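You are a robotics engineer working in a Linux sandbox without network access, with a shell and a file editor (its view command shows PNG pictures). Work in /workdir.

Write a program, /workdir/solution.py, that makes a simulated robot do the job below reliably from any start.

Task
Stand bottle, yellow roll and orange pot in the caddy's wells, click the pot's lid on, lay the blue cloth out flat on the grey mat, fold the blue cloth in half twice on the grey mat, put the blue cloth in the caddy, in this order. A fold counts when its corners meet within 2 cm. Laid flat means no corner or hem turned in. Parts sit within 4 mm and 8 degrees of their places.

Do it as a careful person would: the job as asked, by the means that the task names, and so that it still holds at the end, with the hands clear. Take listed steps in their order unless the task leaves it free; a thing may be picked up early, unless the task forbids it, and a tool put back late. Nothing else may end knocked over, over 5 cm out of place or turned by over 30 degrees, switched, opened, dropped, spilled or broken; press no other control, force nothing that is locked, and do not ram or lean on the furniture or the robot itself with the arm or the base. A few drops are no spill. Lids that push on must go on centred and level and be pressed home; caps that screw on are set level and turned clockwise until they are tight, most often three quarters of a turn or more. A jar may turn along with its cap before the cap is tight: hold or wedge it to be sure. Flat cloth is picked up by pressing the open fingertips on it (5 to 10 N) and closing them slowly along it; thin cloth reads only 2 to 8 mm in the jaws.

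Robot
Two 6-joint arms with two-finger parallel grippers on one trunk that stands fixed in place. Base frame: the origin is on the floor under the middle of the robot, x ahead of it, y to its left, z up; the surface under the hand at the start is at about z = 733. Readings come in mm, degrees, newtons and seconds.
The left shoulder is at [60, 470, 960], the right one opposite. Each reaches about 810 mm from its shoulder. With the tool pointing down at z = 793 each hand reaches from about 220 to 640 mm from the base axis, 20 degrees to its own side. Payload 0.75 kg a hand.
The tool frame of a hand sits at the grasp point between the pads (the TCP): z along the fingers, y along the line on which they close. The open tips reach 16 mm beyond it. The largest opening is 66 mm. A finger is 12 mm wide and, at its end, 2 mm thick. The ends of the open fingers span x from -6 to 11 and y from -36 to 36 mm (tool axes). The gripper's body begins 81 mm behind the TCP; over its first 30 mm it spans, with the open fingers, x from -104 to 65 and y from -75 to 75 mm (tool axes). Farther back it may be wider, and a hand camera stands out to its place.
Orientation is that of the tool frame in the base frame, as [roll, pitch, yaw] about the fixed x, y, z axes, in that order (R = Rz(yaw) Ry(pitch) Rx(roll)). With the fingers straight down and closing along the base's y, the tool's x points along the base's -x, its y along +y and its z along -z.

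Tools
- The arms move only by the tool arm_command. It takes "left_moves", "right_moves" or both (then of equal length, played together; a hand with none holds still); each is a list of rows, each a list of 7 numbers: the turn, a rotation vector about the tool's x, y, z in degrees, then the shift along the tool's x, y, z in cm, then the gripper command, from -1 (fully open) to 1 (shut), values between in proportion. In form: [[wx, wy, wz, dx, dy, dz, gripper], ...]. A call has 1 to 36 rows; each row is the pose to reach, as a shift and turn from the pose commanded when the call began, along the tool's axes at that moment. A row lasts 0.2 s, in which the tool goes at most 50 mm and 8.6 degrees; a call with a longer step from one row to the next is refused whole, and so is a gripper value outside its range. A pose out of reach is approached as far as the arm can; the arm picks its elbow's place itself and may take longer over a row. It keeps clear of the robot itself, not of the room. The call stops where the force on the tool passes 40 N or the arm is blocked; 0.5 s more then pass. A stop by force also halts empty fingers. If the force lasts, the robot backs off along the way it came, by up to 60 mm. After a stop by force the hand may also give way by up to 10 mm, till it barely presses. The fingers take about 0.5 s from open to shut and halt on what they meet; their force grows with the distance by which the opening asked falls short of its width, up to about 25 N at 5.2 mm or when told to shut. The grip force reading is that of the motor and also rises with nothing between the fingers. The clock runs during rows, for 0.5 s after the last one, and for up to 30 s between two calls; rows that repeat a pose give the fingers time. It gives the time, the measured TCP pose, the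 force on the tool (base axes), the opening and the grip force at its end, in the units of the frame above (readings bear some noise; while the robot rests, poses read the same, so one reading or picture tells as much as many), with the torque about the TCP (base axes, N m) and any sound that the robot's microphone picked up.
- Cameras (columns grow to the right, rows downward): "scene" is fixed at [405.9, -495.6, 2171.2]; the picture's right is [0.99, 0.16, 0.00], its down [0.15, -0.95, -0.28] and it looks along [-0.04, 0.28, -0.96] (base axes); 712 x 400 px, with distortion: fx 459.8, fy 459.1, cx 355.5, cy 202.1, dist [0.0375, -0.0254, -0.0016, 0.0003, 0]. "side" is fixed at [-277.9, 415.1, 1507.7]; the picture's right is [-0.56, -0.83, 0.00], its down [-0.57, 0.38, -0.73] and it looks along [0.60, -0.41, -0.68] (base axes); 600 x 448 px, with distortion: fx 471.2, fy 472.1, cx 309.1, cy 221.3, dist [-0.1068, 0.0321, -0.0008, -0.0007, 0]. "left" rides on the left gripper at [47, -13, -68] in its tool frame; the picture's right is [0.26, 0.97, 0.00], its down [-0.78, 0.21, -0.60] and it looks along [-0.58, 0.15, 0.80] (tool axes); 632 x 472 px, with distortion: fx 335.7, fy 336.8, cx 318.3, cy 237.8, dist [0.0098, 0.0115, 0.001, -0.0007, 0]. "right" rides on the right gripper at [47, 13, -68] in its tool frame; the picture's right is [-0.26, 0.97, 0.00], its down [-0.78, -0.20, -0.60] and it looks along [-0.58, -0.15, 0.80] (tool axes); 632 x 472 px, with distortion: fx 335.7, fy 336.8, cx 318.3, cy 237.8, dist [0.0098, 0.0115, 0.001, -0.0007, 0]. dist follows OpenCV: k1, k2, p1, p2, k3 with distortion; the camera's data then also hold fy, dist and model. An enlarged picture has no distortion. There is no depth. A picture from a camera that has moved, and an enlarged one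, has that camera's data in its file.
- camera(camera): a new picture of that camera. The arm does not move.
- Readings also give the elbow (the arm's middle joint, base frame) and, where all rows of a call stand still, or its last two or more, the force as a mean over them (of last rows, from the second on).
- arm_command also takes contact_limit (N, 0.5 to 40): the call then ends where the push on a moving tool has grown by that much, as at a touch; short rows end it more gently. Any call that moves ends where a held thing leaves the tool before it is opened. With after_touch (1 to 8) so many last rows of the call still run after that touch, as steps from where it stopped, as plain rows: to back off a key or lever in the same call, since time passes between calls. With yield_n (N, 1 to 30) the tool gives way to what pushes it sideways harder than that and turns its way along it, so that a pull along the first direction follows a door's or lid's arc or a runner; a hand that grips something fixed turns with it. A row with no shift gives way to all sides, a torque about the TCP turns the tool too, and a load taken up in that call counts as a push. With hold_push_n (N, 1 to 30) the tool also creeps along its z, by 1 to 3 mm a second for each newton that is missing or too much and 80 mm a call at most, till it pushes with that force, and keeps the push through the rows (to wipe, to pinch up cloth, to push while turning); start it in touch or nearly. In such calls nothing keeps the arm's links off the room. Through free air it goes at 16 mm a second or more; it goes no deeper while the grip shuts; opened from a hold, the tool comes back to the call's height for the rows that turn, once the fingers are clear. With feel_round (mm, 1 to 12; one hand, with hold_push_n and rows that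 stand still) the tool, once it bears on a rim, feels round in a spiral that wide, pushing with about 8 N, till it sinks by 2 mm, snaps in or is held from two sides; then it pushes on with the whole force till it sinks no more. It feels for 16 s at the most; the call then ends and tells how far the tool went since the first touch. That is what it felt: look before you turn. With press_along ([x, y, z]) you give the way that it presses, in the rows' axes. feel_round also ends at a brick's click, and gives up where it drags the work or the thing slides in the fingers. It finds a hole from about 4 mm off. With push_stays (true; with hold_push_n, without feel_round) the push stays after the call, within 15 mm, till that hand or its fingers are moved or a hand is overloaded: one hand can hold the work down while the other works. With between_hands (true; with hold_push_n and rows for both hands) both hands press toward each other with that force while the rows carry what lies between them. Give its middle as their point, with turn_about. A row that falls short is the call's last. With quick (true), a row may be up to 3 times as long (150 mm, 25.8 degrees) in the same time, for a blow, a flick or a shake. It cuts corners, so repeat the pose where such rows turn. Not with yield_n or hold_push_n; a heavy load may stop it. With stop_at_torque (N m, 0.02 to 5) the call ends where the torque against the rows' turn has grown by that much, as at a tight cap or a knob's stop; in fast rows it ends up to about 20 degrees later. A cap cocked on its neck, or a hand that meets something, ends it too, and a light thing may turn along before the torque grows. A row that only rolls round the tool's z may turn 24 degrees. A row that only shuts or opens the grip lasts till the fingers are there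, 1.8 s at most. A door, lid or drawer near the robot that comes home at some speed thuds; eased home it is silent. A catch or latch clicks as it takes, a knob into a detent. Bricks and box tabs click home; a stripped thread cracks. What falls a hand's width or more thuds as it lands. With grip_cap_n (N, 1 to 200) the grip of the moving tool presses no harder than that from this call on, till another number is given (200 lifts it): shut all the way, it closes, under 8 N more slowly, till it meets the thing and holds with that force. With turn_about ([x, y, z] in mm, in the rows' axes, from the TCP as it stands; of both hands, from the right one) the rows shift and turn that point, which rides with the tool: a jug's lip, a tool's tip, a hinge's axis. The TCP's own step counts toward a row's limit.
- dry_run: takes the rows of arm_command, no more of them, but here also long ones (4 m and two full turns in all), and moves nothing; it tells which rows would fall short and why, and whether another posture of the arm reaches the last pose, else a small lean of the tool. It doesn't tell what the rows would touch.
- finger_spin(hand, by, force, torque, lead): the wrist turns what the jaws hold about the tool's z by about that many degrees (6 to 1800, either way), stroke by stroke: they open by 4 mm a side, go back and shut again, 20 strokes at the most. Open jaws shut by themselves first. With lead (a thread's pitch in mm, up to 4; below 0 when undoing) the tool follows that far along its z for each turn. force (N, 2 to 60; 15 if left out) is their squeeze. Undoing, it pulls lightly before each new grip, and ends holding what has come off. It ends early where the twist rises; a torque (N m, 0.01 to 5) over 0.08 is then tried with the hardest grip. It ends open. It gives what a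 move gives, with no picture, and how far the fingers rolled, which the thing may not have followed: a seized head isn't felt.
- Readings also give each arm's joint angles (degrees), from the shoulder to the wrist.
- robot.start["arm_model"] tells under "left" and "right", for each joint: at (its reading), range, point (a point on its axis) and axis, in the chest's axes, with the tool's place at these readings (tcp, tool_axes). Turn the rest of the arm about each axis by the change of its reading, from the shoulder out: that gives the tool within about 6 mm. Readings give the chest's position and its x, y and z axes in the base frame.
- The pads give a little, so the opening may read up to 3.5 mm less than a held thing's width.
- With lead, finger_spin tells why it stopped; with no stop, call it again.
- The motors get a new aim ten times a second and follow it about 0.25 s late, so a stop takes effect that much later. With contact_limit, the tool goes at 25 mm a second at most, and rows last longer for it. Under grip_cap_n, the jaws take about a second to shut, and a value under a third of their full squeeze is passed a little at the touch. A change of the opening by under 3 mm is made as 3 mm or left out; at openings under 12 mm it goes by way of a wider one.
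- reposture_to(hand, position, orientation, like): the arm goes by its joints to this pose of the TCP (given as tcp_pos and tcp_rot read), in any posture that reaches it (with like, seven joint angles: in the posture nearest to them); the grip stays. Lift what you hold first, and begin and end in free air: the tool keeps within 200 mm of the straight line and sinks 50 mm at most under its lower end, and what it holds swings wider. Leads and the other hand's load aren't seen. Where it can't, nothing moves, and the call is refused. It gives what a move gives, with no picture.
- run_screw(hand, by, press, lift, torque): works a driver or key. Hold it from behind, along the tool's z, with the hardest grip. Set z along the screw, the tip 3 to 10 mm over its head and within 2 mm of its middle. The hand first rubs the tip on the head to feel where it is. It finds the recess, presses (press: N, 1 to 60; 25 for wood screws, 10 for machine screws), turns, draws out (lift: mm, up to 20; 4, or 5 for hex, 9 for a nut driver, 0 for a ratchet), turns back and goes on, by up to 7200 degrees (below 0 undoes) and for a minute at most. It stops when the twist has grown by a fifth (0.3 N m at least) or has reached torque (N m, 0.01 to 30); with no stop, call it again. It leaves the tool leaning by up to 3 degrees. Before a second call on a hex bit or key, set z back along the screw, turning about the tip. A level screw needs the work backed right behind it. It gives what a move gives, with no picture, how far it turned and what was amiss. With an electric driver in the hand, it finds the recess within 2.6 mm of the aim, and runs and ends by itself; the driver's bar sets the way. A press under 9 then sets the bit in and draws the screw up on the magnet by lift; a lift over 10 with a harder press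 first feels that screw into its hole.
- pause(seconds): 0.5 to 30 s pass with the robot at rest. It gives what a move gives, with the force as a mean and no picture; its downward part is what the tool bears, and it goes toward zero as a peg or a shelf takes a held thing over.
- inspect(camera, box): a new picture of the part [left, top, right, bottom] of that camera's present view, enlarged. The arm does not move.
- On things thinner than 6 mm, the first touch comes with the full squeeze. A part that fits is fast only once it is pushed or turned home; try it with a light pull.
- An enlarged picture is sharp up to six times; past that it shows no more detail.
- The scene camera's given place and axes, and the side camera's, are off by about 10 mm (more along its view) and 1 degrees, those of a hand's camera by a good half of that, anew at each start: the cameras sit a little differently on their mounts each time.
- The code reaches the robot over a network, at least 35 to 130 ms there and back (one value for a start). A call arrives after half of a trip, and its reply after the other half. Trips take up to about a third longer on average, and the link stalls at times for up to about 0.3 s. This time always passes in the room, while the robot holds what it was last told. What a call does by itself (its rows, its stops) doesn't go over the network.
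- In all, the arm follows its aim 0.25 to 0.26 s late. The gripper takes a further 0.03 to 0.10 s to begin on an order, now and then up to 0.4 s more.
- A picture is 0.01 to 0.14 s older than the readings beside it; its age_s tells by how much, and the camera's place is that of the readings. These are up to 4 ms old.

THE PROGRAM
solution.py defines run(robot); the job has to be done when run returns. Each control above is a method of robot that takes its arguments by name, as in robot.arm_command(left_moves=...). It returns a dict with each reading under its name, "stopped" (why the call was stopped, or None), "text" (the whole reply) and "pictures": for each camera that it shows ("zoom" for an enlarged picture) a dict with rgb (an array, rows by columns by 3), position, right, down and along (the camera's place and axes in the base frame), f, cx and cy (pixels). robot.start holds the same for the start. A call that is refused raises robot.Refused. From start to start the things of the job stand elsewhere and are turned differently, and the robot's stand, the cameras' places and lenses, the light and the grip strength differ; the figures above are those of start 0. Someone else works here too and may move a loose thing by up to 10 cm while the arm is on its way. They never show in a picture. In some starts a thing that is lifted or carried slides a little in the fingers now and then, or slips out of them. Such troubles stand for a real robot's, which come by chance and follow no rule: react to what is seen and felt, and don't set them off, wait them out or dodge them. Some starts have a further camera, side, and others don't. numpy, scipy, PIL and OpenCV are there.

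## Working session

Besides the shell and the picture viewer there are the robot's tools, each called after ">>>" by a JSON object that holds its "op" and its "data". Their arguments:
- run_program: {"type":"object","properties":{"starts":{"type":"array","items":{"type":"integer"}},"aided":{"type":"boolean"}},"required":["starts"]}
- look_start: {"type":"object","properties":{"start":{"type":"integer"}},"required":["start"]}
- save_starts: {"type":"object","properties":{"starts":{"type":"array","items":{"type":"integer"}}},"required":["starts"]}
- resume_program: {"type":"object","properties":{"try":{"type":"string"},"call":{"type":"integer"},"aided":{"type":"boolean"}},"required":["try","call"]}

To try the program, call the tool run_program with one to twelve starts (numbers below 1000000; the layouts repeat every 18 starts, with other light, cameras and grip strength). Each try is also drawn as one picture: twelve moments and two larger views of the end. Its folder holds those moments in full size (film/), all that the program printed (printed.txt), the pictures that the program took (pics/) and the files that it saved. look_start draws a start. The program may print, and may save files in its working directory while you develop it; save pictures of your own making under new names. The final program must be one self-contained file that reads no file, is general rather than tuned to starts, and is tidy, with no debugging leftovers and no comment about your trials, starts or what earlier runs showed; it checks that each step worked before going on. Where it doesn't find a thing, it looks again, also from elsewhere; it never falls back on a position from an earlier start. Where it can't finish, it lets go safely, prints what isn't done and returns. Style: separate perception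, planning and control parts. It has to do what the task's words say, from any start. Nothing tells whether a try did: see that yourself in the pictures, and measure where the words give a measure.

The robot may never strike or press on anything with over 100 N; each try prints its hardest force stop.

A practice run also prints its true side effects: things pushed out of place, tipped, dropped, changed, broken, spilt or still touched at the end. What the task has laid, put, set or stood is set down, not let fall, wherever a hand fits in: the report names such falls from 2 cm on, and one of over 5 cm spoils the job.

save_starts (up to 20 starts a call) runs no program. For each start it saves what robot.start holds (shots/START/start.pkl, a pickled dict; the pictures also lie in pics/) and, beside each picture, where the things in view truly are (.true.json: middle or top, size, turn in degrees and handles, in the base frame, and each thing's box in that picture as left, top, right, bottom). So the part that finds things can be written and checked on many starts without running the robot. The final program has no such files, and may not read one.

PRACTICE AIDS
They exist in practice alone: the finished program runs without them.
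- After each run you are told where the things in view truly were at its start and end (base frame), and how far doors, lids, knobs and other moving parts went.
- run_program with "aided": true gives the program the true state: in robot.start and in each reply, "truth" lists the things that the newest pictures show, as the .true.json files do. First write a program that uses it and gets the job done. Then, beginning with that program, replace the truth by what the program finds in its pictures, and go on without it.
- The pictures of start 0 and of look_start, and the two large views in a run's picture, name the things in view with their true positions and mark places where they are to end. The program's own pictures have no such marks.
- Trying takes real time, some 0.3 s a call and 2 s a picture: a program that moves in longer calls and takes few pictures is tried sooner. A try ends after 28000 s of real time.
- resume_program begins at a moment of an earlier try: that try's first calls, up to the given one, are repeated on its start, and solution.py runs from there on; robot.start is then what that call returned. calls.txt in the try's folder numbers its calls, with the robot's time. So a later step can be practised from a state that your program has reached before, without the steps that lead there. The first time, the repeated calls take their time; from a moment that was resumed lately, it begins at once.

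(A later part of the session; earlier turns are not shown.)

View /workdir/pics/m.png

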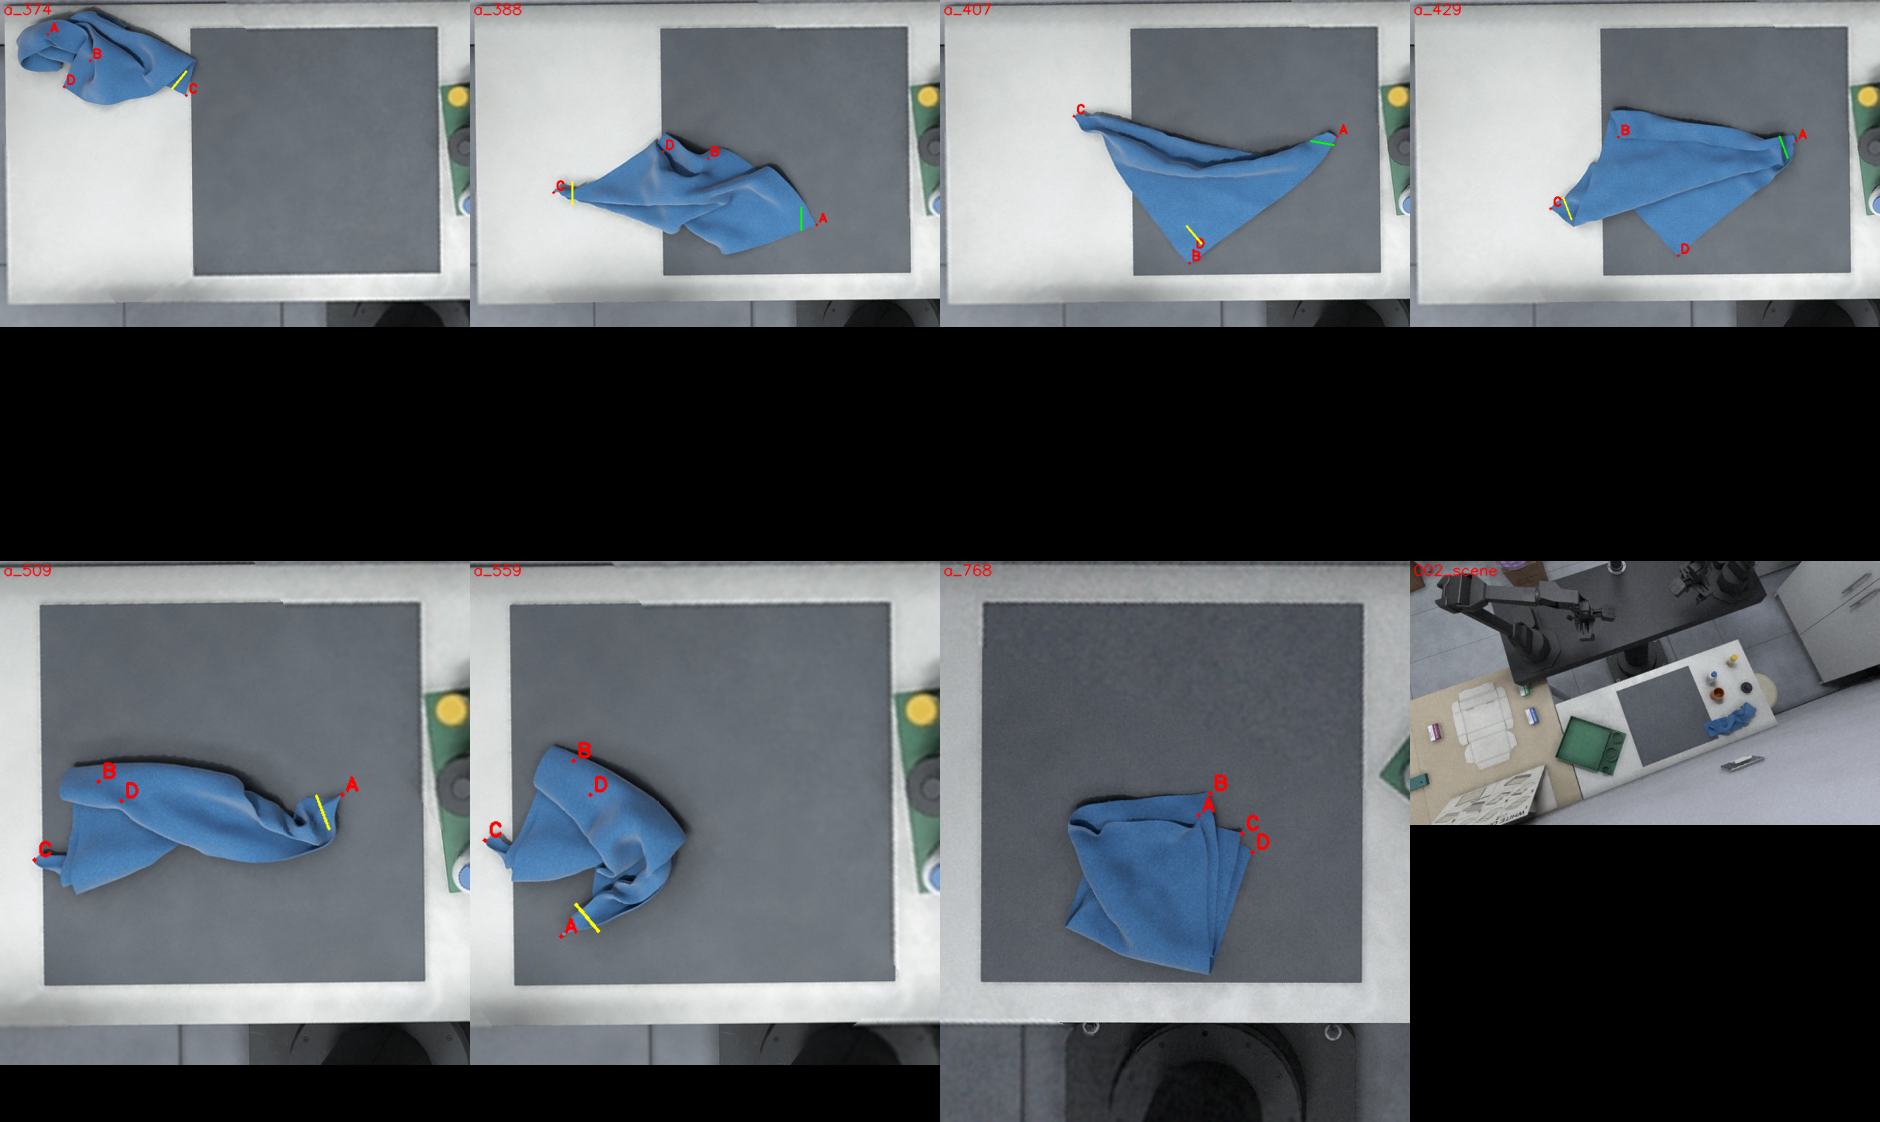

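```bash
cd /workdir; ls; wc -l src/*; cat dev/t50.py; cat src/45_cloth_planning.py
```

```text
build.py
cl.sh
dev
last.sh
m2.sh
montage.py
pics
runs
shots
solution.py
sp.sh
src
src_bak1
src_bak2
src_bak3
src_bak4
src_bak5
start0
    31 src/00_head.py
   208 src/10_geometry.py
   176 src/20_views.py
    49 src/22_colour.py
   170 src/25_calibration.py
   236 src/27_parts.py
   160 src/30_cloth_sight.py
   193 src/40_planning.py
   543 src/45_cloth_planning.py
   222 src/50_control.py
    62 src/60_setup.py
   329 src/70_parts.py
   230 src/80_cloth.py
    43 src/90_job.py
  2652 total
# t50.py last RUN:NNN ... : plan a spreading turn on saved views
from util import *
import time
from montage import montage
class Dummy:
    def __init__(s,start): s.start=start
def load(run):
    st=pickle.load(open('/workdir/runs/%s/heap0.pkl'%run,'rb')); rig=Rig(Dummy(st['start']))
    for a,v in zip(rig.arms,st['arms']): a.kinematics.joint_offsets,a.kinematics.base_offset,a.mount=v[:3]
    mat=Mat(*st['more']['mat']); t=Table(rig,mat); t.caddy=Caddy(st['more']['caddy'],PARTS); return rig,mat,t
def cloth_of(run,n,mat):
    v=load_view('/workdir/runs/%s/v_%s'%(run,n)); return v,find_cloth(v,np.array([205,-500]),mat.centre+(220,480))
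if __name__=='__main__':
    ims=[]
    for a in sys.argv[2:]:
        run,n=a.split(':'); rig,mat,t=load(run); v,c=cloth_of(run,n,mat)
        P=SpreadPlanner(rig.arms,mat); P.kinds=[None if sys.argv[1]=='-' else sys.argv[1]]; t0=time.time(); lay=P.plan(c,t.obstacles())
        lo,hi=c.centre-230,c.centre+230; im=np.ascontiguousarray(warp(v,at_height(plan_grid(lo,hi,1.0),735))[::-1,::-1,::-1]).astype(np.uint8); U=lambda q:(int(hi[1]-q[1]),int(hi[0]-q[0]))
        for p in lay.pinches:
            j=p.jaws; cv2.line(im,*(U(j.middle(j.opening)+s*j.way*j.opening/2) for s in (1,-1)),(0,255,255) if p.arm.side>0 else (0,255,0),3)
        cv2.putText(im,'%s %s %s %.1fs'%(a[-6:],lay.kind,[p.lean for p in lay.pinches],time.time()-t0),(5,25),0,.8,(0,0,255),2); ims.append(im)
    montage(ims,'/workdir/pics/m.png',6,310)
# =============================================================================
# Planning: holds on the cloth
# =============================================================================

HALF_SIDE = CLOTH_SIDE / 2
LAYER = 1.45
HEM_DEPTH = 14.0
CORNER_INSET = 17.0
SWEEP = 20.0
NO_PLAN = (np.inf, None)


def cheapest(plans):
    """Of (cost, plan) pairs, the one that costs least."""
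    return min(plans, key=lambda plan: plan[0], default=NO_PLAN)


def by_cost(plans):
    return sorted(plans, key=lambda plan: plan[0])


def tips_pose(tips, yaw, lean):
    pose = hand_pose(tips, yaw, lean)
    return shifted(pose, -pose[:3, :3] @ TIPS)


def holding_pose(arm, tips, yaw, lean, obstacles):
    """The hand with its tips at the point, leaning out as far as the arm's length and the wall ask."""
    outward = heading(arm.kinematics.azimuth(tips))
    for more in range(0, 91, 2):
        pose = tips_pose(tips, yaw, lean + more * outward)
        if arm.kinematics.reaches(pose, 14) and obstacles.wall_clearance(apply(pose, HAND_BODY)) > 10:
            return pose
    return within_reach(arm, tips_pose(tips, yaw, lean + 60 * outward))


class Jaws:
    """How open fingertips stand on the cloth, closing along the given way.

    At a hem of so many layers, the inner finger pins the cloth at the anchor, while the outer one,
    rolled down to the mat, closes on it from outside. On the cloth's face both close on the anchor.
    """

    def __init__(self, anchor, way, opening, layers=0, depth=0.0, loose=False):
        self.anchor, self.way, self.opening = anchor, way, opening
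        self.layers, self.depth, self.loose = layers, depth, loose

    @property
    def edge(self):
        """The point of the cloth's edge that the jaws take."""
        return self.anchor - self.depth * self.way

    def middle(self, opening):
        return self.anchor - (self.layers > 0) * self.way * opening / 2

    def roll(self, opening):
        return min(13.0, math.degrees(math.atan2(LAYER * self.layers, opening + 2)))

    def swept(self):
        """Points of the mat that the closing jaws clear of cloth."""
        patch = plan_grid((2, -22), (self.depth - 10, 22), 1.0).reshape(-1, 2)
        return apply(plan_pose(self.edge, bearing(self.way), CLOTH_Z), at_height(patch, 0))

    def wider(self):
        deeper = 2.0 * (self.layers > 0)
        return Jaws(self.anchor + deeper * self.way, self.way, self.opening + 4, self.layers, self.depth + deeper, self.loose)


class Pinch:
    """One hand's way of putting the jaws on the cloth."""

    def __init__(self, arm, jaws, yaw, lean):
        self.arm, self.jaws, self.yaw, self.lean = arm, jaws, yaw, lean

    def pose(self, z=CLOTH_Z, opening=None):
        jaws = self.jaws
        opening = jaws.opening if opening is None else opening
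        return tips_pose(at_height(jaws.middle(opening), z), self.yaw,
                         self.lean * heading(self.yaw) + jaws.roll(opening) * jaws.way)

    def closing_pose(self, opening):
        """The pose to aim at while pressing and closing: a pressing arm gives way along its reach and its lean."""
        drift = 6 * heading(self.arm.kinematics.azimuth(at_height(self.jaws.anchor, 0))) + 0.3 * self.lean * heading(self.yaw)
        closed = np.clip(2.5 - 2.5 * opening / self.jaws.opening, 0, 1)
        return shifted(self.pose(CLOTH_Z + 5, opening), at_height(-closed * drift, 0))

    def is_possible(self, obstacles):
        poses = (self.pose(CLOTH_Z - 10), self.pose(CLOTH_Z - 10, 0), self.pose(CLOTH_Z + 40))
        return (all(self.arm.kinematics.reaches(pose, 10) for pose in poses)
                and all(obstacles.hand_clearance(self.pose(CLOTH_Z, width), width + 10) > 5 for width in (self.jaws.opening, 0))
                and trunk_clearance(poses[0]) > 0)


def hem_jaws(cloth, point, along, layers=1, depth=HEM_DEPTH, loose=False):
    """Ways to set the jaws across the hem at the point, each with its cost."""
    inward = left_of(along) * np.sign(left_of(along) @ (cloth.centre - point))
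    ways = [(turn, heading(bearing(inward) + turn)) for turn in (0, 15, -15, 30, -30)]
    return [(0.8 * abs(turn), Jaws(cloth.entry(point, way, depth), way, depth + 13, layers, depth, loose)) for turn, way in ways]


def tip_jaws(cloth, tip, depth=17.0):
    return hem_jaws(cloth, tip.point, left_of(tip.inward), 1, depth)


def plan_pinches(arm, jaws_plans, facing, obstacles, most=40):
    """The cheapest pinches that the arm can make with such jaws, upright and facing that way if it may be."""
    plans = [(cost + 0.2 * abs(lean) + 0.012 * lean ** 2 + 0.15 * abs(wrap(yaw - facing)), Pinch(arm, jaws, yaw, lean))
             for cost, jaws in jaws_plans for yaw in (bearing(jaws.way) + 90, bearing(jaws.way) - 90)
             for lean in range(-36, 41, 4)]
    return list(itertools.islice((plan for plan in by_cost(plans) if plan[1].is_possible(obstacles)), most))


def plan_pair(lefts, rights, serves=lambda pinches: True):
    """The cost and the pinches of the cheapest pair that leaves room between the hands and serves its purpose."""
    pairs = by_cost((left[0] + right[0], (left[1], right[1])) for left in lefts for right in rights)
    roomy = (pair for pair in pairs if room_between([pinch.pose() for pinch in pair[1]]) > 10)
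    return next((pair for pair in itertools.islice(roomy, 25) if serves(pair[1])), NO_PLAN)


class Bar:
    """The edge by which one hand or both carry the cloth. Its way is square to it, with the left hand on its left."""

    CHANGES = range(-16, 29, 4)

    def __init__(self, pinches, obstacles, way=None):
        self.pinches, self.obstacles = pinches, obstacles
        self.arms = [pinch.arm for pinch in pinches]
        first, last = pinches[0].jaws.anchor, pinches[-1].jaws.anchor
        self.middle, self.length = (first + last) / 2, norm(last - first)
        self.way = bearing(last - first) + 90 if way is None else way
        self.room = np.inf

    def _hand(self, pinch, middle, z, way, change):
        """A hand's pose, leaning in by so much more than it did when it pinched, and how far it clears the table's things."""
        inward, turn = pinch.arm.side * heading(way - 90), wrap(pinch.yaw - self.way)
        lean = (pinch.jaws.layers > 0) * pinch.lean * heading(way + turn) + change * inward
        pose = holding_pose(pinch.arm, at_height(middle - self.length / 2 * inward, z), way + turn, lean, self.obstacles)
        return pose, self.obstacles.hand_clearance(pose, 30)

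    def poses(self, middle, z, way, beyond=0.0):
        """The hands' poses, in a posture that also serves so far on along the way; the least room is noted."""
        shift, hands, best = beyond * heading(way), {}, (-np.inf, None)
        for changes in sorted(itertools.product(self.CHANGES, repeat=len(self.arms)), key=lambda c: np.dot(c, c)):
            for key in set(zip(self.pinches, changes)) - set(hands):
                hands[key] = self._hand(key[0], middle + shift, z, way, key[1])
            poses, rooms = zip(*(hands[key] for key in zip(self.pinches, changes)))
            if min(rooms) > best[0]:
                best = max(best, (min(*rooms, room_between(poses) - 4), poses), key=lambda plan: plan[0])
            if best[0] > 8:
                break
        self.room = min(self.room, best[0])
        return {arm: shifted(pose, -at_height(shift, 0)) for arm, pose in zip(self.arms, best[1])}


def raised(stop, shift):
    return {arm: shifted(pose, shift) for arm, pose in stop.items()}


# =============================================================================
# Planning: spreading the cloth
# =============================================================================

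def flat_place(mat):
    """Where the middle of the spread cloth is to lie: within reach, clear of the wall, a side near both arms."""
    return mat.point(np.clip(445 - mat.centre[0], -22, 12), 22 if mat.centre[1] > 0 else -8)


def is_flat(quad, leeway):
    """Whether the outline is the whole cloth's; a leeway of 1 lets slight wrinkles pass."""
    return (quad.lengths.min() > CLOTH_SIDE - 7 - 5 * leeway and quad.skew < 4.5 + 4 * leeway
            and quad.blunt.max() < 6 + 2 * leeway and quad.waviness < 6 + 2 * leeway and quad.cloth.spread > 0.95)


def is_on_mat(cloth, mat):
    return np.abs(mat.local(cloth.outline)).max() < MAT_SIDE / 2


class Lay:
    """One turn at spreading: the cloth is pinched, hung up and laid down along a way, its lower edge trailing."""

    def __init__(self, kind, end, way, drop, drag, longest=0.0, backwards=False):
        self.kind, self.end, self.way, self.drop, self.longest = kind, end, way, drop, longest
        self.along = heading(way + 180 * backwards)
        self.start, self.top = end - (drop + drag) * self.along, MAT_Z + drop + 25
        self.pinches = None

    def by(self, pinches):
        self.pinches = pinches
        return self if pinches else None

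    def lifting(self, bar):
        """Up till the cloth hangs clear, and only then across."""
        over = np.array([min(bar.middle[0], 470), bar.middle[1]])
        return [bar.poses(bar.middle, 880, bar.way), bar.poses(over, self.top, bar.way + wrap(self.way - bar.way) / 2),
                bar.poses(self.start, self.top, self.way)]

    def landing(self, bar):
        return bar.poses(self.end, MAT_Z + 6, self.way, SWEEP * (self.along @ heading(self.way)))

    def stops(self, bar):
        touching, last = self.start + 65 * self.along, self.landing(bar)
        stops = [(self.start, self.top), (self.start, self.top - 15), (touching, self.top - 45),
                 ((touching + self.end) / 2 - 5 * self.along, MAT_Z + self.drop / 2 - 6)]
        return [bar.poses(xy, z, self.way) for xy, z in stops] + [raised(last, at_height(-14 * self.along, 6)), last]

    def is_possible(self, pinches, obstacles):
        bar = Bar(pinches, obstacles)
        self.landing(bar)
        return bar.room > 3


class SpreadPlanner:
    """Chooses the next turn from the cloth's outline.

    Trailed by any point, a cloth ends in a true corner. Laid by its head and by a point beside that
    corner, it lies in two unequal halves, and the greater one shows a whole hem. Laid by a hem it is spread.
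    Deep pinches would crease it and a pull across the threads would skew it, so there are none.
    """

    def __init__(self, arms, mat):
        self.arms, self.mat = arms, mat
        self.kinds, self.best, self.stalled, self.misses = [None], 0.0, 0, 0

    def plan(self, cloth, obstacles):
        self.cloth, self.obstacles, last = cloth, obstacles, self.kinds[-1]
        if last == "side" and not self.misses:
            self.stalled = 0 if cloth.spread > self.best + 0.03 else self.stalled + (1 if cloth.spread > 0.85 else 3)
        self.best = max(self.best, cloth.spread)
        choices = []
        if self.stalled < 6 and self.misses < 3:
            if cloth.spread > 0.6 or last == "slant":
                choices.append(self._by_side)
            if last and self.kinds[-2:] != ["slant", "slant"]:
                choices.append(self._by_slant)
        for choice in choices + [self._by_tip]:
            lay = choice()
            if lay:
                return lay
        raise Failure("the cloth lies out of both hands' reach")

    def note(self, lay, held):
        self.misses = 0 if held else self.misses + 1
        if held:
            self.kinds.append(lay.kind)
            if lay.kind != "side":
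                self.best, self.stalled = 0.0, 0

    def _pair(self, lay, holds):
        """The cost and the pinches for the lay, from two holds: each a point with its ways to set the jaws."""
        left, right = sorted(holds, key=lambda hold: -hold[0][1])
        return plan_pair(*(plan_pinches(arm, jaws, bearing(other[0] - point), self.obstacles)
                           for arm, (point, jaws), other in zip(self.arms, (left, right), (right, left))),
                         lambda pinches: lay.is_possible(pinches, self.obstacles))

    def _sides(self):
        """Pairs of corners between which a whole hem may run, each with the doubt about it."""
        cloth, sides = self.cloth, []
        for first, last in itertools.permutations(cloth.corners(150), 2):
            length, along = norm(last.point - first.point), unit(last.point - first.point)
            outside = (first.point - cloth.between(first, last)) @ left_of(along)
            crooked = np.abs(outside if cloth.spread > 0.75 else np.concatenate([outside[:50], outside[-50:], outside / 3])).max()
            if 225 < length < CLOTH_SIDE + 20 and crooked < 30:
                doubt = sum(0.5 * max(abs(corner.angle - 90) - 15, 0) for corner in (first, last))
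                doubt += 0.3 * abs(CLOTH_SIDE - length) + 0.7 * crooked
                if doubt < 25 or cloth.spread > 0.6:
                    sides.append((doubt + 0.2 * abs(wrap(bearing(along) + 90)), (first.point, last.point)))
        return by_cost(sides)

    def _by_side(self):
        best, backwards = NO_PLAN, self.stalled % 2 == 0 and self.cloth.spread > 0.75
< truncated 100 characters >s)
        for doubt, (first, last) in self._sides():
            if doubt < best[0]:
                length, inset = norm(last - first), CORNER_INSET * unit(last - first)
                longest = 0.0 if length > CLOTH_SIDE - 14 else min(CLOTH_SIDE + 8, length + 45) - 2 * CORNER_INSET
                lay = Lay("side", end, self.mat.yaw, CLOTH_SIDE - HEM_DEPTH, 45, longest, backwards)
                cost, pinches = self._pair(lay, [(point, hem_jaws(self.cloth, point, unit(inset)))
                                                 for point in (first + inset, last - inset)])
                best = cheapest([best, (cost + doubt, lay.by(pinches))])
        return best[1]

    def _by_slant(self):
        """By a point far along a hem from a true corner, and by the end of the cloth opposite that corner."""
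        cloth, best, slants = self.cloth, NO_PLAN, []
        for corner, sense in itertools.product(cloth.corners(125), (1, -1)):
            hem, head = cloth.straight(corner, sense)[:150], cloth.farthest_from(corner.point)
            span = norm(head.point - corner.point)
            if corner.angle > 55 and len(hem) > 55 and span > 275:
                doubt = 0.6 * max(abs(corner.angle - 90) - 8, 0) + 0.4 * (150 - len(hem)) + 0.3 * max(380 - span, 0)
                slants.append((doubt, (hem, head)))
        for doubt, (hem, head) in by_cost(slants):
            if doubt < best[0]:
                lay = Lay("slant", flat_place(self.mat) + (95, 30), 0.0, 265, 60)
                cost, pinches = self._pair(lay, [(hem[-12], hem_jaws(cloth, hem[-12], unit(hem[-1] - hem[8]))),
                                                 (head.point, tip_jaws(cloth, head, 18 + 4 * self.misses))])
                best = cheapest([best, (cost + doubt, lay.by(pinches))])
        return best[1]

    def _by_tip(self):
        """By the tip that looks most like a true corner; the right hand only brings the cloth into the left one's reach."""
        cloth = self.cloth
        tips = cloth.corners() + [cloth.corner_at(index) for index in range(0, len(cloth.outline), 60)]
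        for arm in self.arms:
            plans = by_cost((cost + 0.6 * abs(tip.angle - 85) + 0.2 * tip.point[1], pinch) for tip in tips for cost, pinch in
                            plan_pinches(arm, tip_jaws(cloth, tip, 17 + 3 * self.misses), bearing(tip.inward), self.obstacles, 1))
            pinches = [pinch for _, pinch in plans[:1 + self.misses // 2]][-1:]
            if pinches and arm.side > 0:
                return Lay("tip", np.array([390.0, min(self.mat.centre[1] + 430, 400)]), 90.0, 400, 105).by(pinches)
            if pinches:
                return Lay("tip", np.array([400.0, self.mat.centre[1] + 60]), 90.0, 200, 0).by(pinches)
        return None


# =============================================================================
# Planning: folding the cloth
# =============================================================================

def near_edge(mat):
    """How near to the robot cloth may lie on the mat with room for the hands before it."""
    return max(mat.centre[0] - 165, 295)


class Fold:
    """Both hands take the near side by its ends, draw the cloth in, and turn that side over on to the far one.

    Layers that have met don't slide on each other, so the arch's height decides where the crease comes to lie.
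    Sides and lifts are kept as pairs: for the left hand's end, then for the right hand's.
    """

    # Stops of the arch, by the layers held: how far before the target side the tips are, and how high.
    ARCHES = {1: ((132, 114), (90, 96), (53, 63), (28, 32), (13, 8)),
              2: ((138, 114), (98, 96), (64, 63), (42, 34), (26, 11))}
    DRAWN = (208, 140)
    DEPTHS = {1: HEM_DEPTH, 2: 28.0}
    INSIDE = 6.0

    def __init__(self, quad, layers, end, mat):
        self.quad, self.layers, self.end = quad, layers, end
        self.source, self.target = np.array(quad.side(3)), np.array(quad.side(1)[::-1])
        self.across = unit(self.target.mean(0) - self.source.mean(0))
        self.target += self.across * (near_edge(mat) + 10 + HALF_SIDE - self.target[:, 0].mean())
        self.lifts, self.pinches = np.zeros(2), None

    def plan(self, arms, obstacles):
        """Choose the pinches, the hands of the second fold with their slim sides together; whether there are any."""
        along, choices, second = unit(self.source[1] - self.source[0]), [], self.layers == 2
        for end, (arm, corner, inward) in enumerate(zip(arms, self.source, (along, -along))):
            jaws = hem_jaws(self.quad.cloth, corner + CORNER_INSET * inward, inward, self.layers,
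                            self.DEPTHS[self.layers], second and end == self.end)
            choices.append(plan_pinches(arm, jaws, bearing(inward) + 180 * second, obstacles))
        self.pinches = plan_pair(*choices, lambda pinches: self._is_possible(Bar(pinches, obstacles)))[1]
        return self.pinches is not None

    def _is_possible(self, bar):
        self.drawing_stops(bar), self.arch_stops(bar)
        return bar.room > 3

    @property
    def way(self):
        return bearing(self.target[1] - self.target[0]) + 90

    def outward(self, end):
        return unit(self.target[end] - self.target[1 - end])

    def _over_target(self, bar):
        """Where the bar's middle belongs on the target side, reckoned from the end whose corners matter most.

        The first fold leaves its upper layer a little inside at that end: the second one then takes
        both layers there, and the lower one has the longer way round the new crease.
        """
        edge = np.mean([pinch.jaws.edge for pinch in bar.pinches], 0)
        inset = (edge - self.source[self.end]) @ unit(self.source[1 - self.end] - self.source[self.end])
        return self.target[self.end] - (inset + self.INSIDE * (self.layers == 1)) * self.outward(self.end)

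    def drawing_stops(self, bar):
        back, height = self.DRAWN
        return [bar.poses(bar.middle, MAT_Z + 70, bar.way),
                bar.poses(self._over_target(bar) - back * self.across, MAT_Z + height, bar.way)]

    def arch_stops(self, bar):
        arch, stops = self.ARCHES[self.layers], []
        for back, height in arch:
            last = height == arch[-1][1]
            poses = bar.poses(self._over_target(bar) - back * self.across, MAT_Z + height, self.way, SWEEP * last)
            for pinch, corner, lift in zip(bar.pinches, self.source, self.lifts):
                deeper = (pinch.jaws.anchor - corner) @ heading(bar.way) - self.DEPTHS[self.layers]
                rise = (lift - deeper / 2) * (not last) * height / arch[0][1]
                poses[pinch.arm] = shifted(poses[pinch.arm], at_height(-deeper * self.across, rise))
            stops.append(poses)
        return stops

    def aim_again(self, cloth):
        """Take the target side from the outline of what still lies on the mat, where that shows it whole."""
        along = unit(self.target[1] - self.target[0])
        side = cloth.line_near(self.target[0] + 25 * along, self.target[1] - 25 * along, 45)
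        corners = []
        for point in self.target:
            point = crossing(side, (point, self.across))
            corners.append(crossing(side, cloth.line_near(point - 15 * self.across, point - 55 * self.across, 35)))
        if (abs(norm(corners[1] - corners[0]) - norm(self.target[1] - self.target[0])) < 20
                and all(abs(cloth.depth(corner)) < 12 for corner in corners)):
            self.target = np.array(corners)

    def follow(self, offsets):
        """Move the target's ends by what the hands' cameras saw: so far ahead and so far outward."""
        self.target = self.target + [ahead * heading(self.way) + out * self.outward(end)
                                     for end, (ahead, out) in enumerate(np.nan_to_num(offsets))]


def is_folded(quad, sides):
    """Whether the outline is that of even layers with such a length along x and along y."""
    excess = quad.lengths - np.tile(sides, 2)
    return -9 < excess.min() and excess.max() < 11 and quad.blunt.max() < 13 and quad.waviness < 10 and quad.skew < 8


def is_packed(quad):
    """Whether the outline is still that of the twice folded cloth, after it has been handled."""
    return 0.21 < quad.cloth.spread < 0.3 and quad.blunt.max() < 18 and quad.waviness < 14


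def uncovered_end(quad):
    """The end, 0 for left and 1 for right, at which a skew cloth's near half falls short of its far half."""
    near_right, far_right, far_left, near_left = quad.corners
    return int(norm(far_left - near_right) < norm(far_right - near_left))


class Turn:
    """Both hands slide the half-folded cloth a quarter round, which brings the given end of it before the robot."""

    def __init__(self, arms, quad, end, goal, obstacles):
        self.arms, self.obstacles = arms, obstacles
        self.start, self.goal, self.yaws, self.lean = quad.corners.mean(0), goal, (0, 0), 0
        self.yaw = bearing(quad.corners[0] - quad.corners[3]) + 90
        self.angle = (-93 if end else 93) - self.yaw
        far = np.clip(550 - goal[0], 35, 75)
        self.spots = (far, far / 2 - 142) if end else (142 - far / 2, -far)

    def poses(self, share):
        yaw, middle = self.yaw + share * self.angle, self.start + share * (self.goal - self.start)
        poses = {}
        for arm, spot, turn in zip(self.arms, self.spots, self.yaws):
            tips = at_height(middle + spot * (1 + 0.02 * share) * heading(yaw + 90), CLOTH_Z)
            poses[arm] = holding_pose(arm, tips, yaw + turn, self.lean * heading(arm.kinematics.azimuth(tips)), self.obstacles)
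        return poses

    def stops(self, count=25):
        return [self.poses(share) for share in np.linspace(0, 1, count)]

    def _cost(self, stance):
        self.yaws, self.lean = stance
        stops = self.stops(5)
        room = min(min(room_between(list(stop.values())), *(self.obstacles.hand_clearance(pose, 0) for pose in stop.values()),
                       *map(trunk_clearance, stop.values())) for stop in stops)
        wound = [np.array([arm.unwound(yaw_and_lean(stop[arm])[0], stop[arm]) for stop in stops]) for arm in self.arms]
        lean = max(norm(yaw_and_lean(pose)[1]) for stop in stops for pose in stop.values())
        return np.inf if room < 5 or np.abs(np.diff(wound)).max() > 90 else lean + self.lean - min(room, 20)

    def plan(self):
        """Choose how the hands stand to the cloth; whether they can make the turn."""
        stances = itertools.product(itertools.product(range(0, 360, 90), repeat=2), (8, 18))
        cost, (self.yaws, self.lean) = cheapest((self._cost(stance), stance) for stance in stances)
        return cost < np.inf


def plan_turn(arms, quad, end, mat, obstacles):
    """A turn to the place nearest to the robot's middle that leaves room for the second fold."""
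    def serves(middle):
        strip = Cloth(middle + rectangle(HALF_SIDE, HALF_SIDE / 2))
        return Fold(Quad(strip), 2, 0, mat).plan(arms, obstacles)

    for y in (0, 15, 30, 45, 60, -15):
        goal = np.array([near_edge(mat) + HALF_SIDE + 5, y])
        turn = Turn(arms, quad, end, goal, obstacles)
        if abs(y - mat.centre[1]) < 95 and serves(goal - (0, 12)) and turn.plan():
            return turn
    return None


# =============================================================================
# Planning: laying the folded cloth in the tray
# =============================================================================

class Stowing:
    """One hand takes the folded cloth by the corner where all layers join, and draws it in over a corner of the tray.

    The layers line up as they trail, and the rims open out the side corners.
    """

    DEPTH = 32.0
    HANGING = 195.0
    # Stops of the way in: how far beyond the tray's middle the tips are, and how high over its floor.
    WAY_IN = ((-150, 195), (-70, 150), (0, 85), (48, 40), (74, 16), (87, 8))

    def __init__(self, pinch, caddy, way, obstacles):
        self.pinch, self.way, self.obstacles = pinch, way, obstacles
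        self.bar = Bar([pinch], obstacles, bearing(-pinch.jaws.way))
        self.places = [caddy.point(TRAY_CENTRE, FLOOR_Z + height) + at_height(beyond * heading(way), 0)
                       for beyond, height in self.WAY_IN]

    def way_over(self):
        """Peel the cloth off the mat and carry it, hanging clear of all, to the outside of the tray."""
        bar, inward, start = self.bar, self.pinch.jaws.way, self.places[0][:2]
        high = self.obstacles.top(np.linspace(bar.middle + 90 * inward, start, 12), 60).max() + self.HANGING
        return [bar.poses(bar.middle + 30 * inward, MAT_Z + 70, bar.way), bar.poses(bar.middle + 90 * inward, high, bar.way),
                bar.poses(start, high, self.way)]

    def way_in(self):
        return [self.bar.poses(place[:2], place[2], self.way) for place in self.places]

    def cost(self):
        arm = self.pinch.arm
        poses = [stop[arm] for stop in self.way_in()]
        lean = max(norm(yaw_and_lean(pose)[1]) for pose in poses)
        turn = arm.unwound(yaw_and_lean(poses[0])[0], poses[0]) - arm.unwound(self.pinch.yaw, self.pinch.pose())
        cramped = max(0.0, 2 - self.bar.room) + max(0.0, 7 - self.obstacles.wall_clearance(self.places[0][None]) / 10)
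        return lean + 0.05 * abs(turn) + 0.03 * norm(self.places[0][:2] - self.bar.middle) + 5 * cramped


def plan_stowing(arm, quad, end, caddy, obstacles):
    """The easiest stowing that doesn't come from the side of the wells, or None."""
    corner = quad.corners[3 * end]
    jaws = hem_jaws(quad.cloth, corner, left_of(unit(quad.corners.mean(0) - corner)), 3, Stowing.DEPTH)[:1]
    wells = bearing(caddy.point((0, 0)) - caddy.point(TRAY_CENTRE))
    pinches = plan_pinches(arm, jaws, arm.kinematics.azimuth(at_height(corner, 0)), obstacles)
    each_way_round = {pinch.yaw: (cost, pinch) for cost, pinch in reversed(pinches)}.values()
    plans = [(cost, Stowing(pinch, caddy, wells + turn, obstacles)) for cost, pinch in each_way_round for turn in (45, -45)]
    return cheapest((cost + plan.cost(), plan) for cost, plan in plans)[1]


def overhang(cloth, caddy):
    """How far the cloth's outline goes beyond the tray's floor."""
    return np.abs(apply(inverse(caddy.pose), at_height(cloth.outline, 0))[:, :2] - TRAY_CENTRE).max() - TRAY_HALF


def plan_centring(arm, cloth, caddy, obstacles):
    """Stops on which the shut fingertips slide the cloth to the middle of the tray, or None."""
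    spots = at_height(np.linspace(cloth.centre, caddy.point(TRAY_CENTRE)[:2], 10), CLOTH_Z)
    ways = [[holding_pose(arm, spot, arm.kinematics.azimuth(spot) + turn, np.zeros(2), obstacles) for spot in spots]
            for turn in range(-90, 91, 30)]
    lack, way = cheapest((-min(obstacles.hand_clearance(pose, 0) for pose in way), way) for way in ways)
    return [{arm: pose} for pose in way] if lack < -3 else None
```

```bash
cd /workdir; cat src/80_cloth.py; cat src/90_job.py
```

```text
# =============================================================================
# Control: holding the cloth
# =============================================================================

class ClothHands:
    """Pinching, carrying, stretching and letting go of the cloth."""

    PRESS = 8.0

    def __init__(self, rig):
        self.rig = rig

    @staticmethod
    def holds(arm):
        return arm.aim_opening < 1 and arm.opening > 0.8

    def _pinch(self, pinches):
        rig = self.rig
        rig.play({p.arm: [(p.arm.aim, p.jaws.opening)] for p in pinches})
        rig.touch_down({p.arm: p.pose() for p in pinches}, self.PRESS)
        for rows in (9, 4, 4):
            tracks = {p.arm: [(p.closing_pose(width), width) for width in np.linspace(p.arm.opening, 0, rows + 1)[1:]]
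                      for p in pinches}
            if rig.play(tracks, hold_push_n=self.PRESS):
                break
        rig.lift_off({p.arm: p.pose(CLOTH_Z + 32, 0) for p in pinches})

    def _left_behind(self, pinch):
        """Whether a lower layer still lies where the jaws have swept the hem away."""
        return pinch.jaws.loose and cloth_share(self.rig.hand_view(pinch.arm), pinch.jaws.swept()) > 0.2

    def pinch(self, pinches, attempts=3):
        """Take hold with each hand; where one of them can't, all let go."""
        self.rig.travel({p.arm: p.pose(CLOTH_Z + 40) for p in pinches}, height=880, opening=pinches[0].jaws.opening)
        for _ in range(attempts):
            empty = [p for p in pinches if not self.holds(p.arm)]
            self._pinch(empty)
            for p in empty:
                if not self.holds(p.arm):
                    p.jaws = p.jaws.wider()
                elif self._left_behind(p):
                    self.put_back(p, 8.0)
            if all(self.holds(p.arm) for p in pinches):
                return True
        for p in pinches:
            if self.holds(p.arm):
                self.put_back(p)
        return False

    def put_back(self, pinch, further=0.0):
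        self.rig.go(pinch.arm, shifted(pinch.pose(CLOTH_Z + 4, 0), at_height(further * pinch.jaws.way, 0)),
                    speed=60, pressing=True)
        self.release([pinch.arm], -pinch.jaws.way)

    def carry(self, stops, speed=150.0, **options):
        """Go through stops that give a pose for each arm; whether the hands still hold the cloth."""
        arms = list(stops[0])
        if not self.rig.move({arm: [stop[arm] for stop in stops] for arm in arms}, speed=speed, rest=1, **options):
            self.rig.move(stops[-1], speed=speed, rest=1, **options)
        return all(map(self.holds, arms))

    def stretch(self, bar, middle, z, way, longest):
        """Draw the hands apart till the cloth holds them back, and leave the bar just that long."""
        rig, step, reached = self.rig, 7.0, None
        while bar.length < longest and all(map(self.holds, bar.arms)):
            bar.length += step
            rig.move(bar.poses(middle, z, way), speed=60, rest=1, pressing=True)
            before, reached = reached, norm(rig.left.tips - rig.right.tips)
            if before is not None and reached - before < 0.45 * step:
                bar.length = reached - 1.0
                break

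    def release(self, arms, along, sweep=SWEEP):
        """Open so that the held hem falls on along the way, then lift the fingers off."""
        steps = ((0.1, 0, 8), (0.25, 0, 16), (0.5, 0, 30), (0.5, 0, 30), (0.8, 3, 30), (1, 14, 30), (1, 45, 40))
        self.rig.play({arm: [(within_reach(arm, shifted(arm.aim, at_height(out * sweep * along, up))), width)
                             for out, up, width in steps] for arm in arms}, pressing=True)

    def lay(self, lay, obstacles):
        """Pinch the cloth, hang it up and lay it down; False if it couldn't be pinched."""
        if not self.pinch(lay.pinches, 2):
            return False
        bar = Bar(lay.pinches, obstacles, None if len(lay.pinches) == 2 else lay.pinches[0].yaw + 150)
        self.carry(lay.lifting(bar), speed=200)
        self.stretch(bar, lay.start, lay.top, lay.way, lay.longest)
        self.carry(lay.stops(bar), pressing=True)
        self.release(bar.arms, lay.along)
        return True

    def stow(self, stowing):
        """Take the pinched cloth to the tray and lay it down there."""
        if self.carry(stowing.way_over(), speed=120):
            self.carry(stowing.way_in(), speed=70, pressing=True)
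        self.release([stowing.pinch.arm], heading(stowing.way), 4.0)

    def slide(self, stops):
        """Slide the cloth along under the shut fingertips."""
        rig, arms = self.rig, list(stops[0])
        rig.travel(raised(stops[0], 40 * UP), height=880, opening=0)
        rig.touch_down(raised(stops[0], 2 * UP), 3.0)
        rig.play({arm: [(shifted(stop[arm], 7 * UP), 0) for stop in stops[1:]] for arm in arms}, hold_push_n=3.0)
        rig.lift_off({arm: shifted(arm.aim, 50 * UP) for arm in arms})


# =============================================================================
# Control: spreading, folding and stowing the cloth
# =============================================================================

class ClothWork:
    def __init__(self, rig, table):
        self.rig, self.table, self.mat, self.hands = rig, table, table.mat, ClothHands(rig)

    def look(self):
        """With the arms out of the way, find the cloth and the caddy."""
        rig, mat, table = self.rig, self.mat, self.table
        park(rig)
        table.cloth_posts = []
        table.follow_caddy()
        low = np.array([205, table.caddy.point(TRAY_CENTRE)[1] - 160])
        high = mat.centre + (MAT_SIDE / 2 + WALL_BEYOND_MAT, 480)
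        for camera in rig.fixed_views:
            cloth = find_cloth(table.zone_view((low, high), camera), low, high)
            if cloth:
                return self._sight(cloth.outline.min(0) - 30, cloth.outline.max(0) + 30, camera) or cloth
        raise Failure("the cloth was not found")

    def _sight(self, low, high, camera="scene"):
        view = self.rig.close_up(box_points((low[0], high[0]), (low[1], high[1]), (CLOTH_Z, CLOTH_Z), 1000), camera)
        return find_cloth(view, low, high)

    def spread(self, turns=30):
        planner = SpreadPlanner(self.rig.arms, self.mat)
        nearly = 0
        for _ in range(turns):
            cloth = self.look()
            if cloth.spread > 0.93:
                if is_flat(Quad(cloth), min(nearly / 3, 1.0)) and is_on_mat(cloth, self.mat):
                    return Quad(cloth)
                nearly += 1
            obstacles = self.table.obstacles()
            lay = planner.plan(cloth, obstacles)
            planner.note(lay, self.hands.lay(lay, obstacles))
        raise Failure("the cloth could not be laid flat")

    def _follow(self, fold, bar):
        """Let the fold's target follow the corners that the hands' cameras see; how far they have gone."""
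        offsets = np.array([find_corner(self.rig.hand_view(arm), fold.target[end], heading(fold.way), fold.outward(end))
                            for end, arm in enumerate(bar.arms)])
        fold.follow(offsets)
        return np.nan_to_num(offsets)

    def _fold(self, fold):
        """Make the fold, lifting it off and laying it anew while it drags the lower layer along; whether it came out even."""
        hands = self.hands
        if not hands.pinch(fold.pinches):
            return False
        bar = Bar(fold.pinches, self.table.obstacles())
        hands.carry(fold.drawing_stops(bar), speed=90)
        around = np.concatenate([fold.target + 50 * fold.across, fold.target - 75 * fold.across])
        cloth = self._sight(around.min(0) - 35, around.max(0) + 35)
        if cloth:
            fold.aim_again(cloth)
        for again in range(4):
            if again:
                hands.carry(fold.arch_stops(bar)[-2::-1], speed=100, pressing=True)
            hands.carry(fold.arch_stops(bar)[:-1], speed=100, pressing=True)
            aside = self._follow(fold, bar)[fold.end, 1]
            hands.carry(fold.arch_stops(bar)[-1:], speed=60, pressing=True)
            dragged = self._follow(fold, bar)[:, 0]
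            if dragged.mean() < 4 and abs(aside) < 6:
                break
            fold.lifts += 0.6 * max(dragged.mean(), 0)
        hands.release(bar.arms, heading(fold.way))
        return dragged.max() < 8

    def _folded(self, sides):
        quad = Quad(self.look())
        return quad if is_folded(quad, sides) else None

    def fold_twice(self, quad, end):
        """Fold the flat cloth in half, turn it and fold it again; the outline of the folded cloth if all came out even."""
        arms = self.rig.arms
        first = Fold(quad, 1, end, self.mat)
        quad = first.plan(arms, self.table.obstacles()) and self._fold(first) and self._folded((HALF_SIDE, CLOTH_SIDE))
        turn = quad and plan_turn(arms, quad, end, self.mat, self.table.obstacles())
        if not turn:
            return None
        self.hands.slide(turn.stops())
        quad = self._folded((CLOTH_SIDE, HALF_SIDE))
        second = quad and Fold(quad, 2, end, self.mat)
        if not (second and second.plan(arms, self.table.obstacles()) and self._fold(second)):
            return None
        return self._folded((HALF_SIDE, HALF_SIDE))

    def stow(self, quad, end):
        """Lay the folded cloth in the tray; whether it lies wholly inside and is still folded."""
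        table, hands, arm = self.table, self.hands, self.rig.right
        for _ in range(5):
            if overhang(quad.cloth, table.caddy) < 60:
                stops = plan_centring(arm, quad.cloth, table.caddy, table.obstacles())
                if stops:
                    hands.slide(stops)
            else:
                stowing = plan_stowing(arm, quad, end, table.caddy, table.obstacles())
                if not (stowing and is_on_mat(quad.cloth, self.mat)):
                    return False
                if hands.pinch([stowing.pinch]):
                    if table.caddy_stayed():
                        hands.stow(stowing)
                    else:
                        hands.put_back(stowing.pinch)
            quad = Quad(self.look())
            if not is_packed(quad):
                return False
            if overhang(quad.cloth, table.caddy) < 1:
                return True
        return False

    def pack(self, rounds=6):
        """Spread, fold and stow the cloth, beginning anew whenever a step comes out badly."""
        for _ in range(rounds):
            quad = self.spread()
            end = uncovered_end(quad)
            quad = self.fold_twice(quad, end)
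            if quad and self.stow(quad, end):
                return
            print("The cloth is not neatly folded; spreading it again")
        raise Failure("the cloth would not stay neatly folded")


# =============================================================================
# The job
# =============================================================================

def let_go(rig):
    """Set down whatever the hands hold where it is, and take them away."""
    for arm in rig.arms:
        arm.start_afresh(arm.command)
        if ClothHands.holds(arm):
            down = shifted(arm.aim, UP * (CLOTH_Z + 5 - arm.tips[2]))
            rig.go(arm, within_reach(arm, down), speed=60, contact_limit=12)
            rig.set_opening([arm], min(arm.opening + 25, FULL_OPENING), pressing=True)
    park(rig)


def pack_caddy(rig, undone):
    """Do the steps in their order, striking each off the list once it is seen to be done."""
    table = Table(rig, calibrate(rig))
    stower = Stower(rig, table)
    table.survey()
    for part in PARTS:
        stower.stow(part)
        undone.remove(part.name)
    ClothWork(rig, table).pack()
    undone.remove("cloth")
    table.survey()
    for part in PARTS:
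        undone.append(part.name)
        stower.stow(part)
        undone.remove(part.name)


def run(robot):
    rig, undone = Rig(robot), [part.name for part in PARTS] + ["cloth"]
    try:
        pack_caddy(rig, undone)
        print("The caddy is packed")
    except Exception as trouble:
        print(f"Stopped: {trouble}. Not in the caddy as asked: {', '.join(undone)}")
        try:
            let_go(rig)
        except robot.Refused as refusal:
            print(f"The hands could not be taken away: {refusal}")
```

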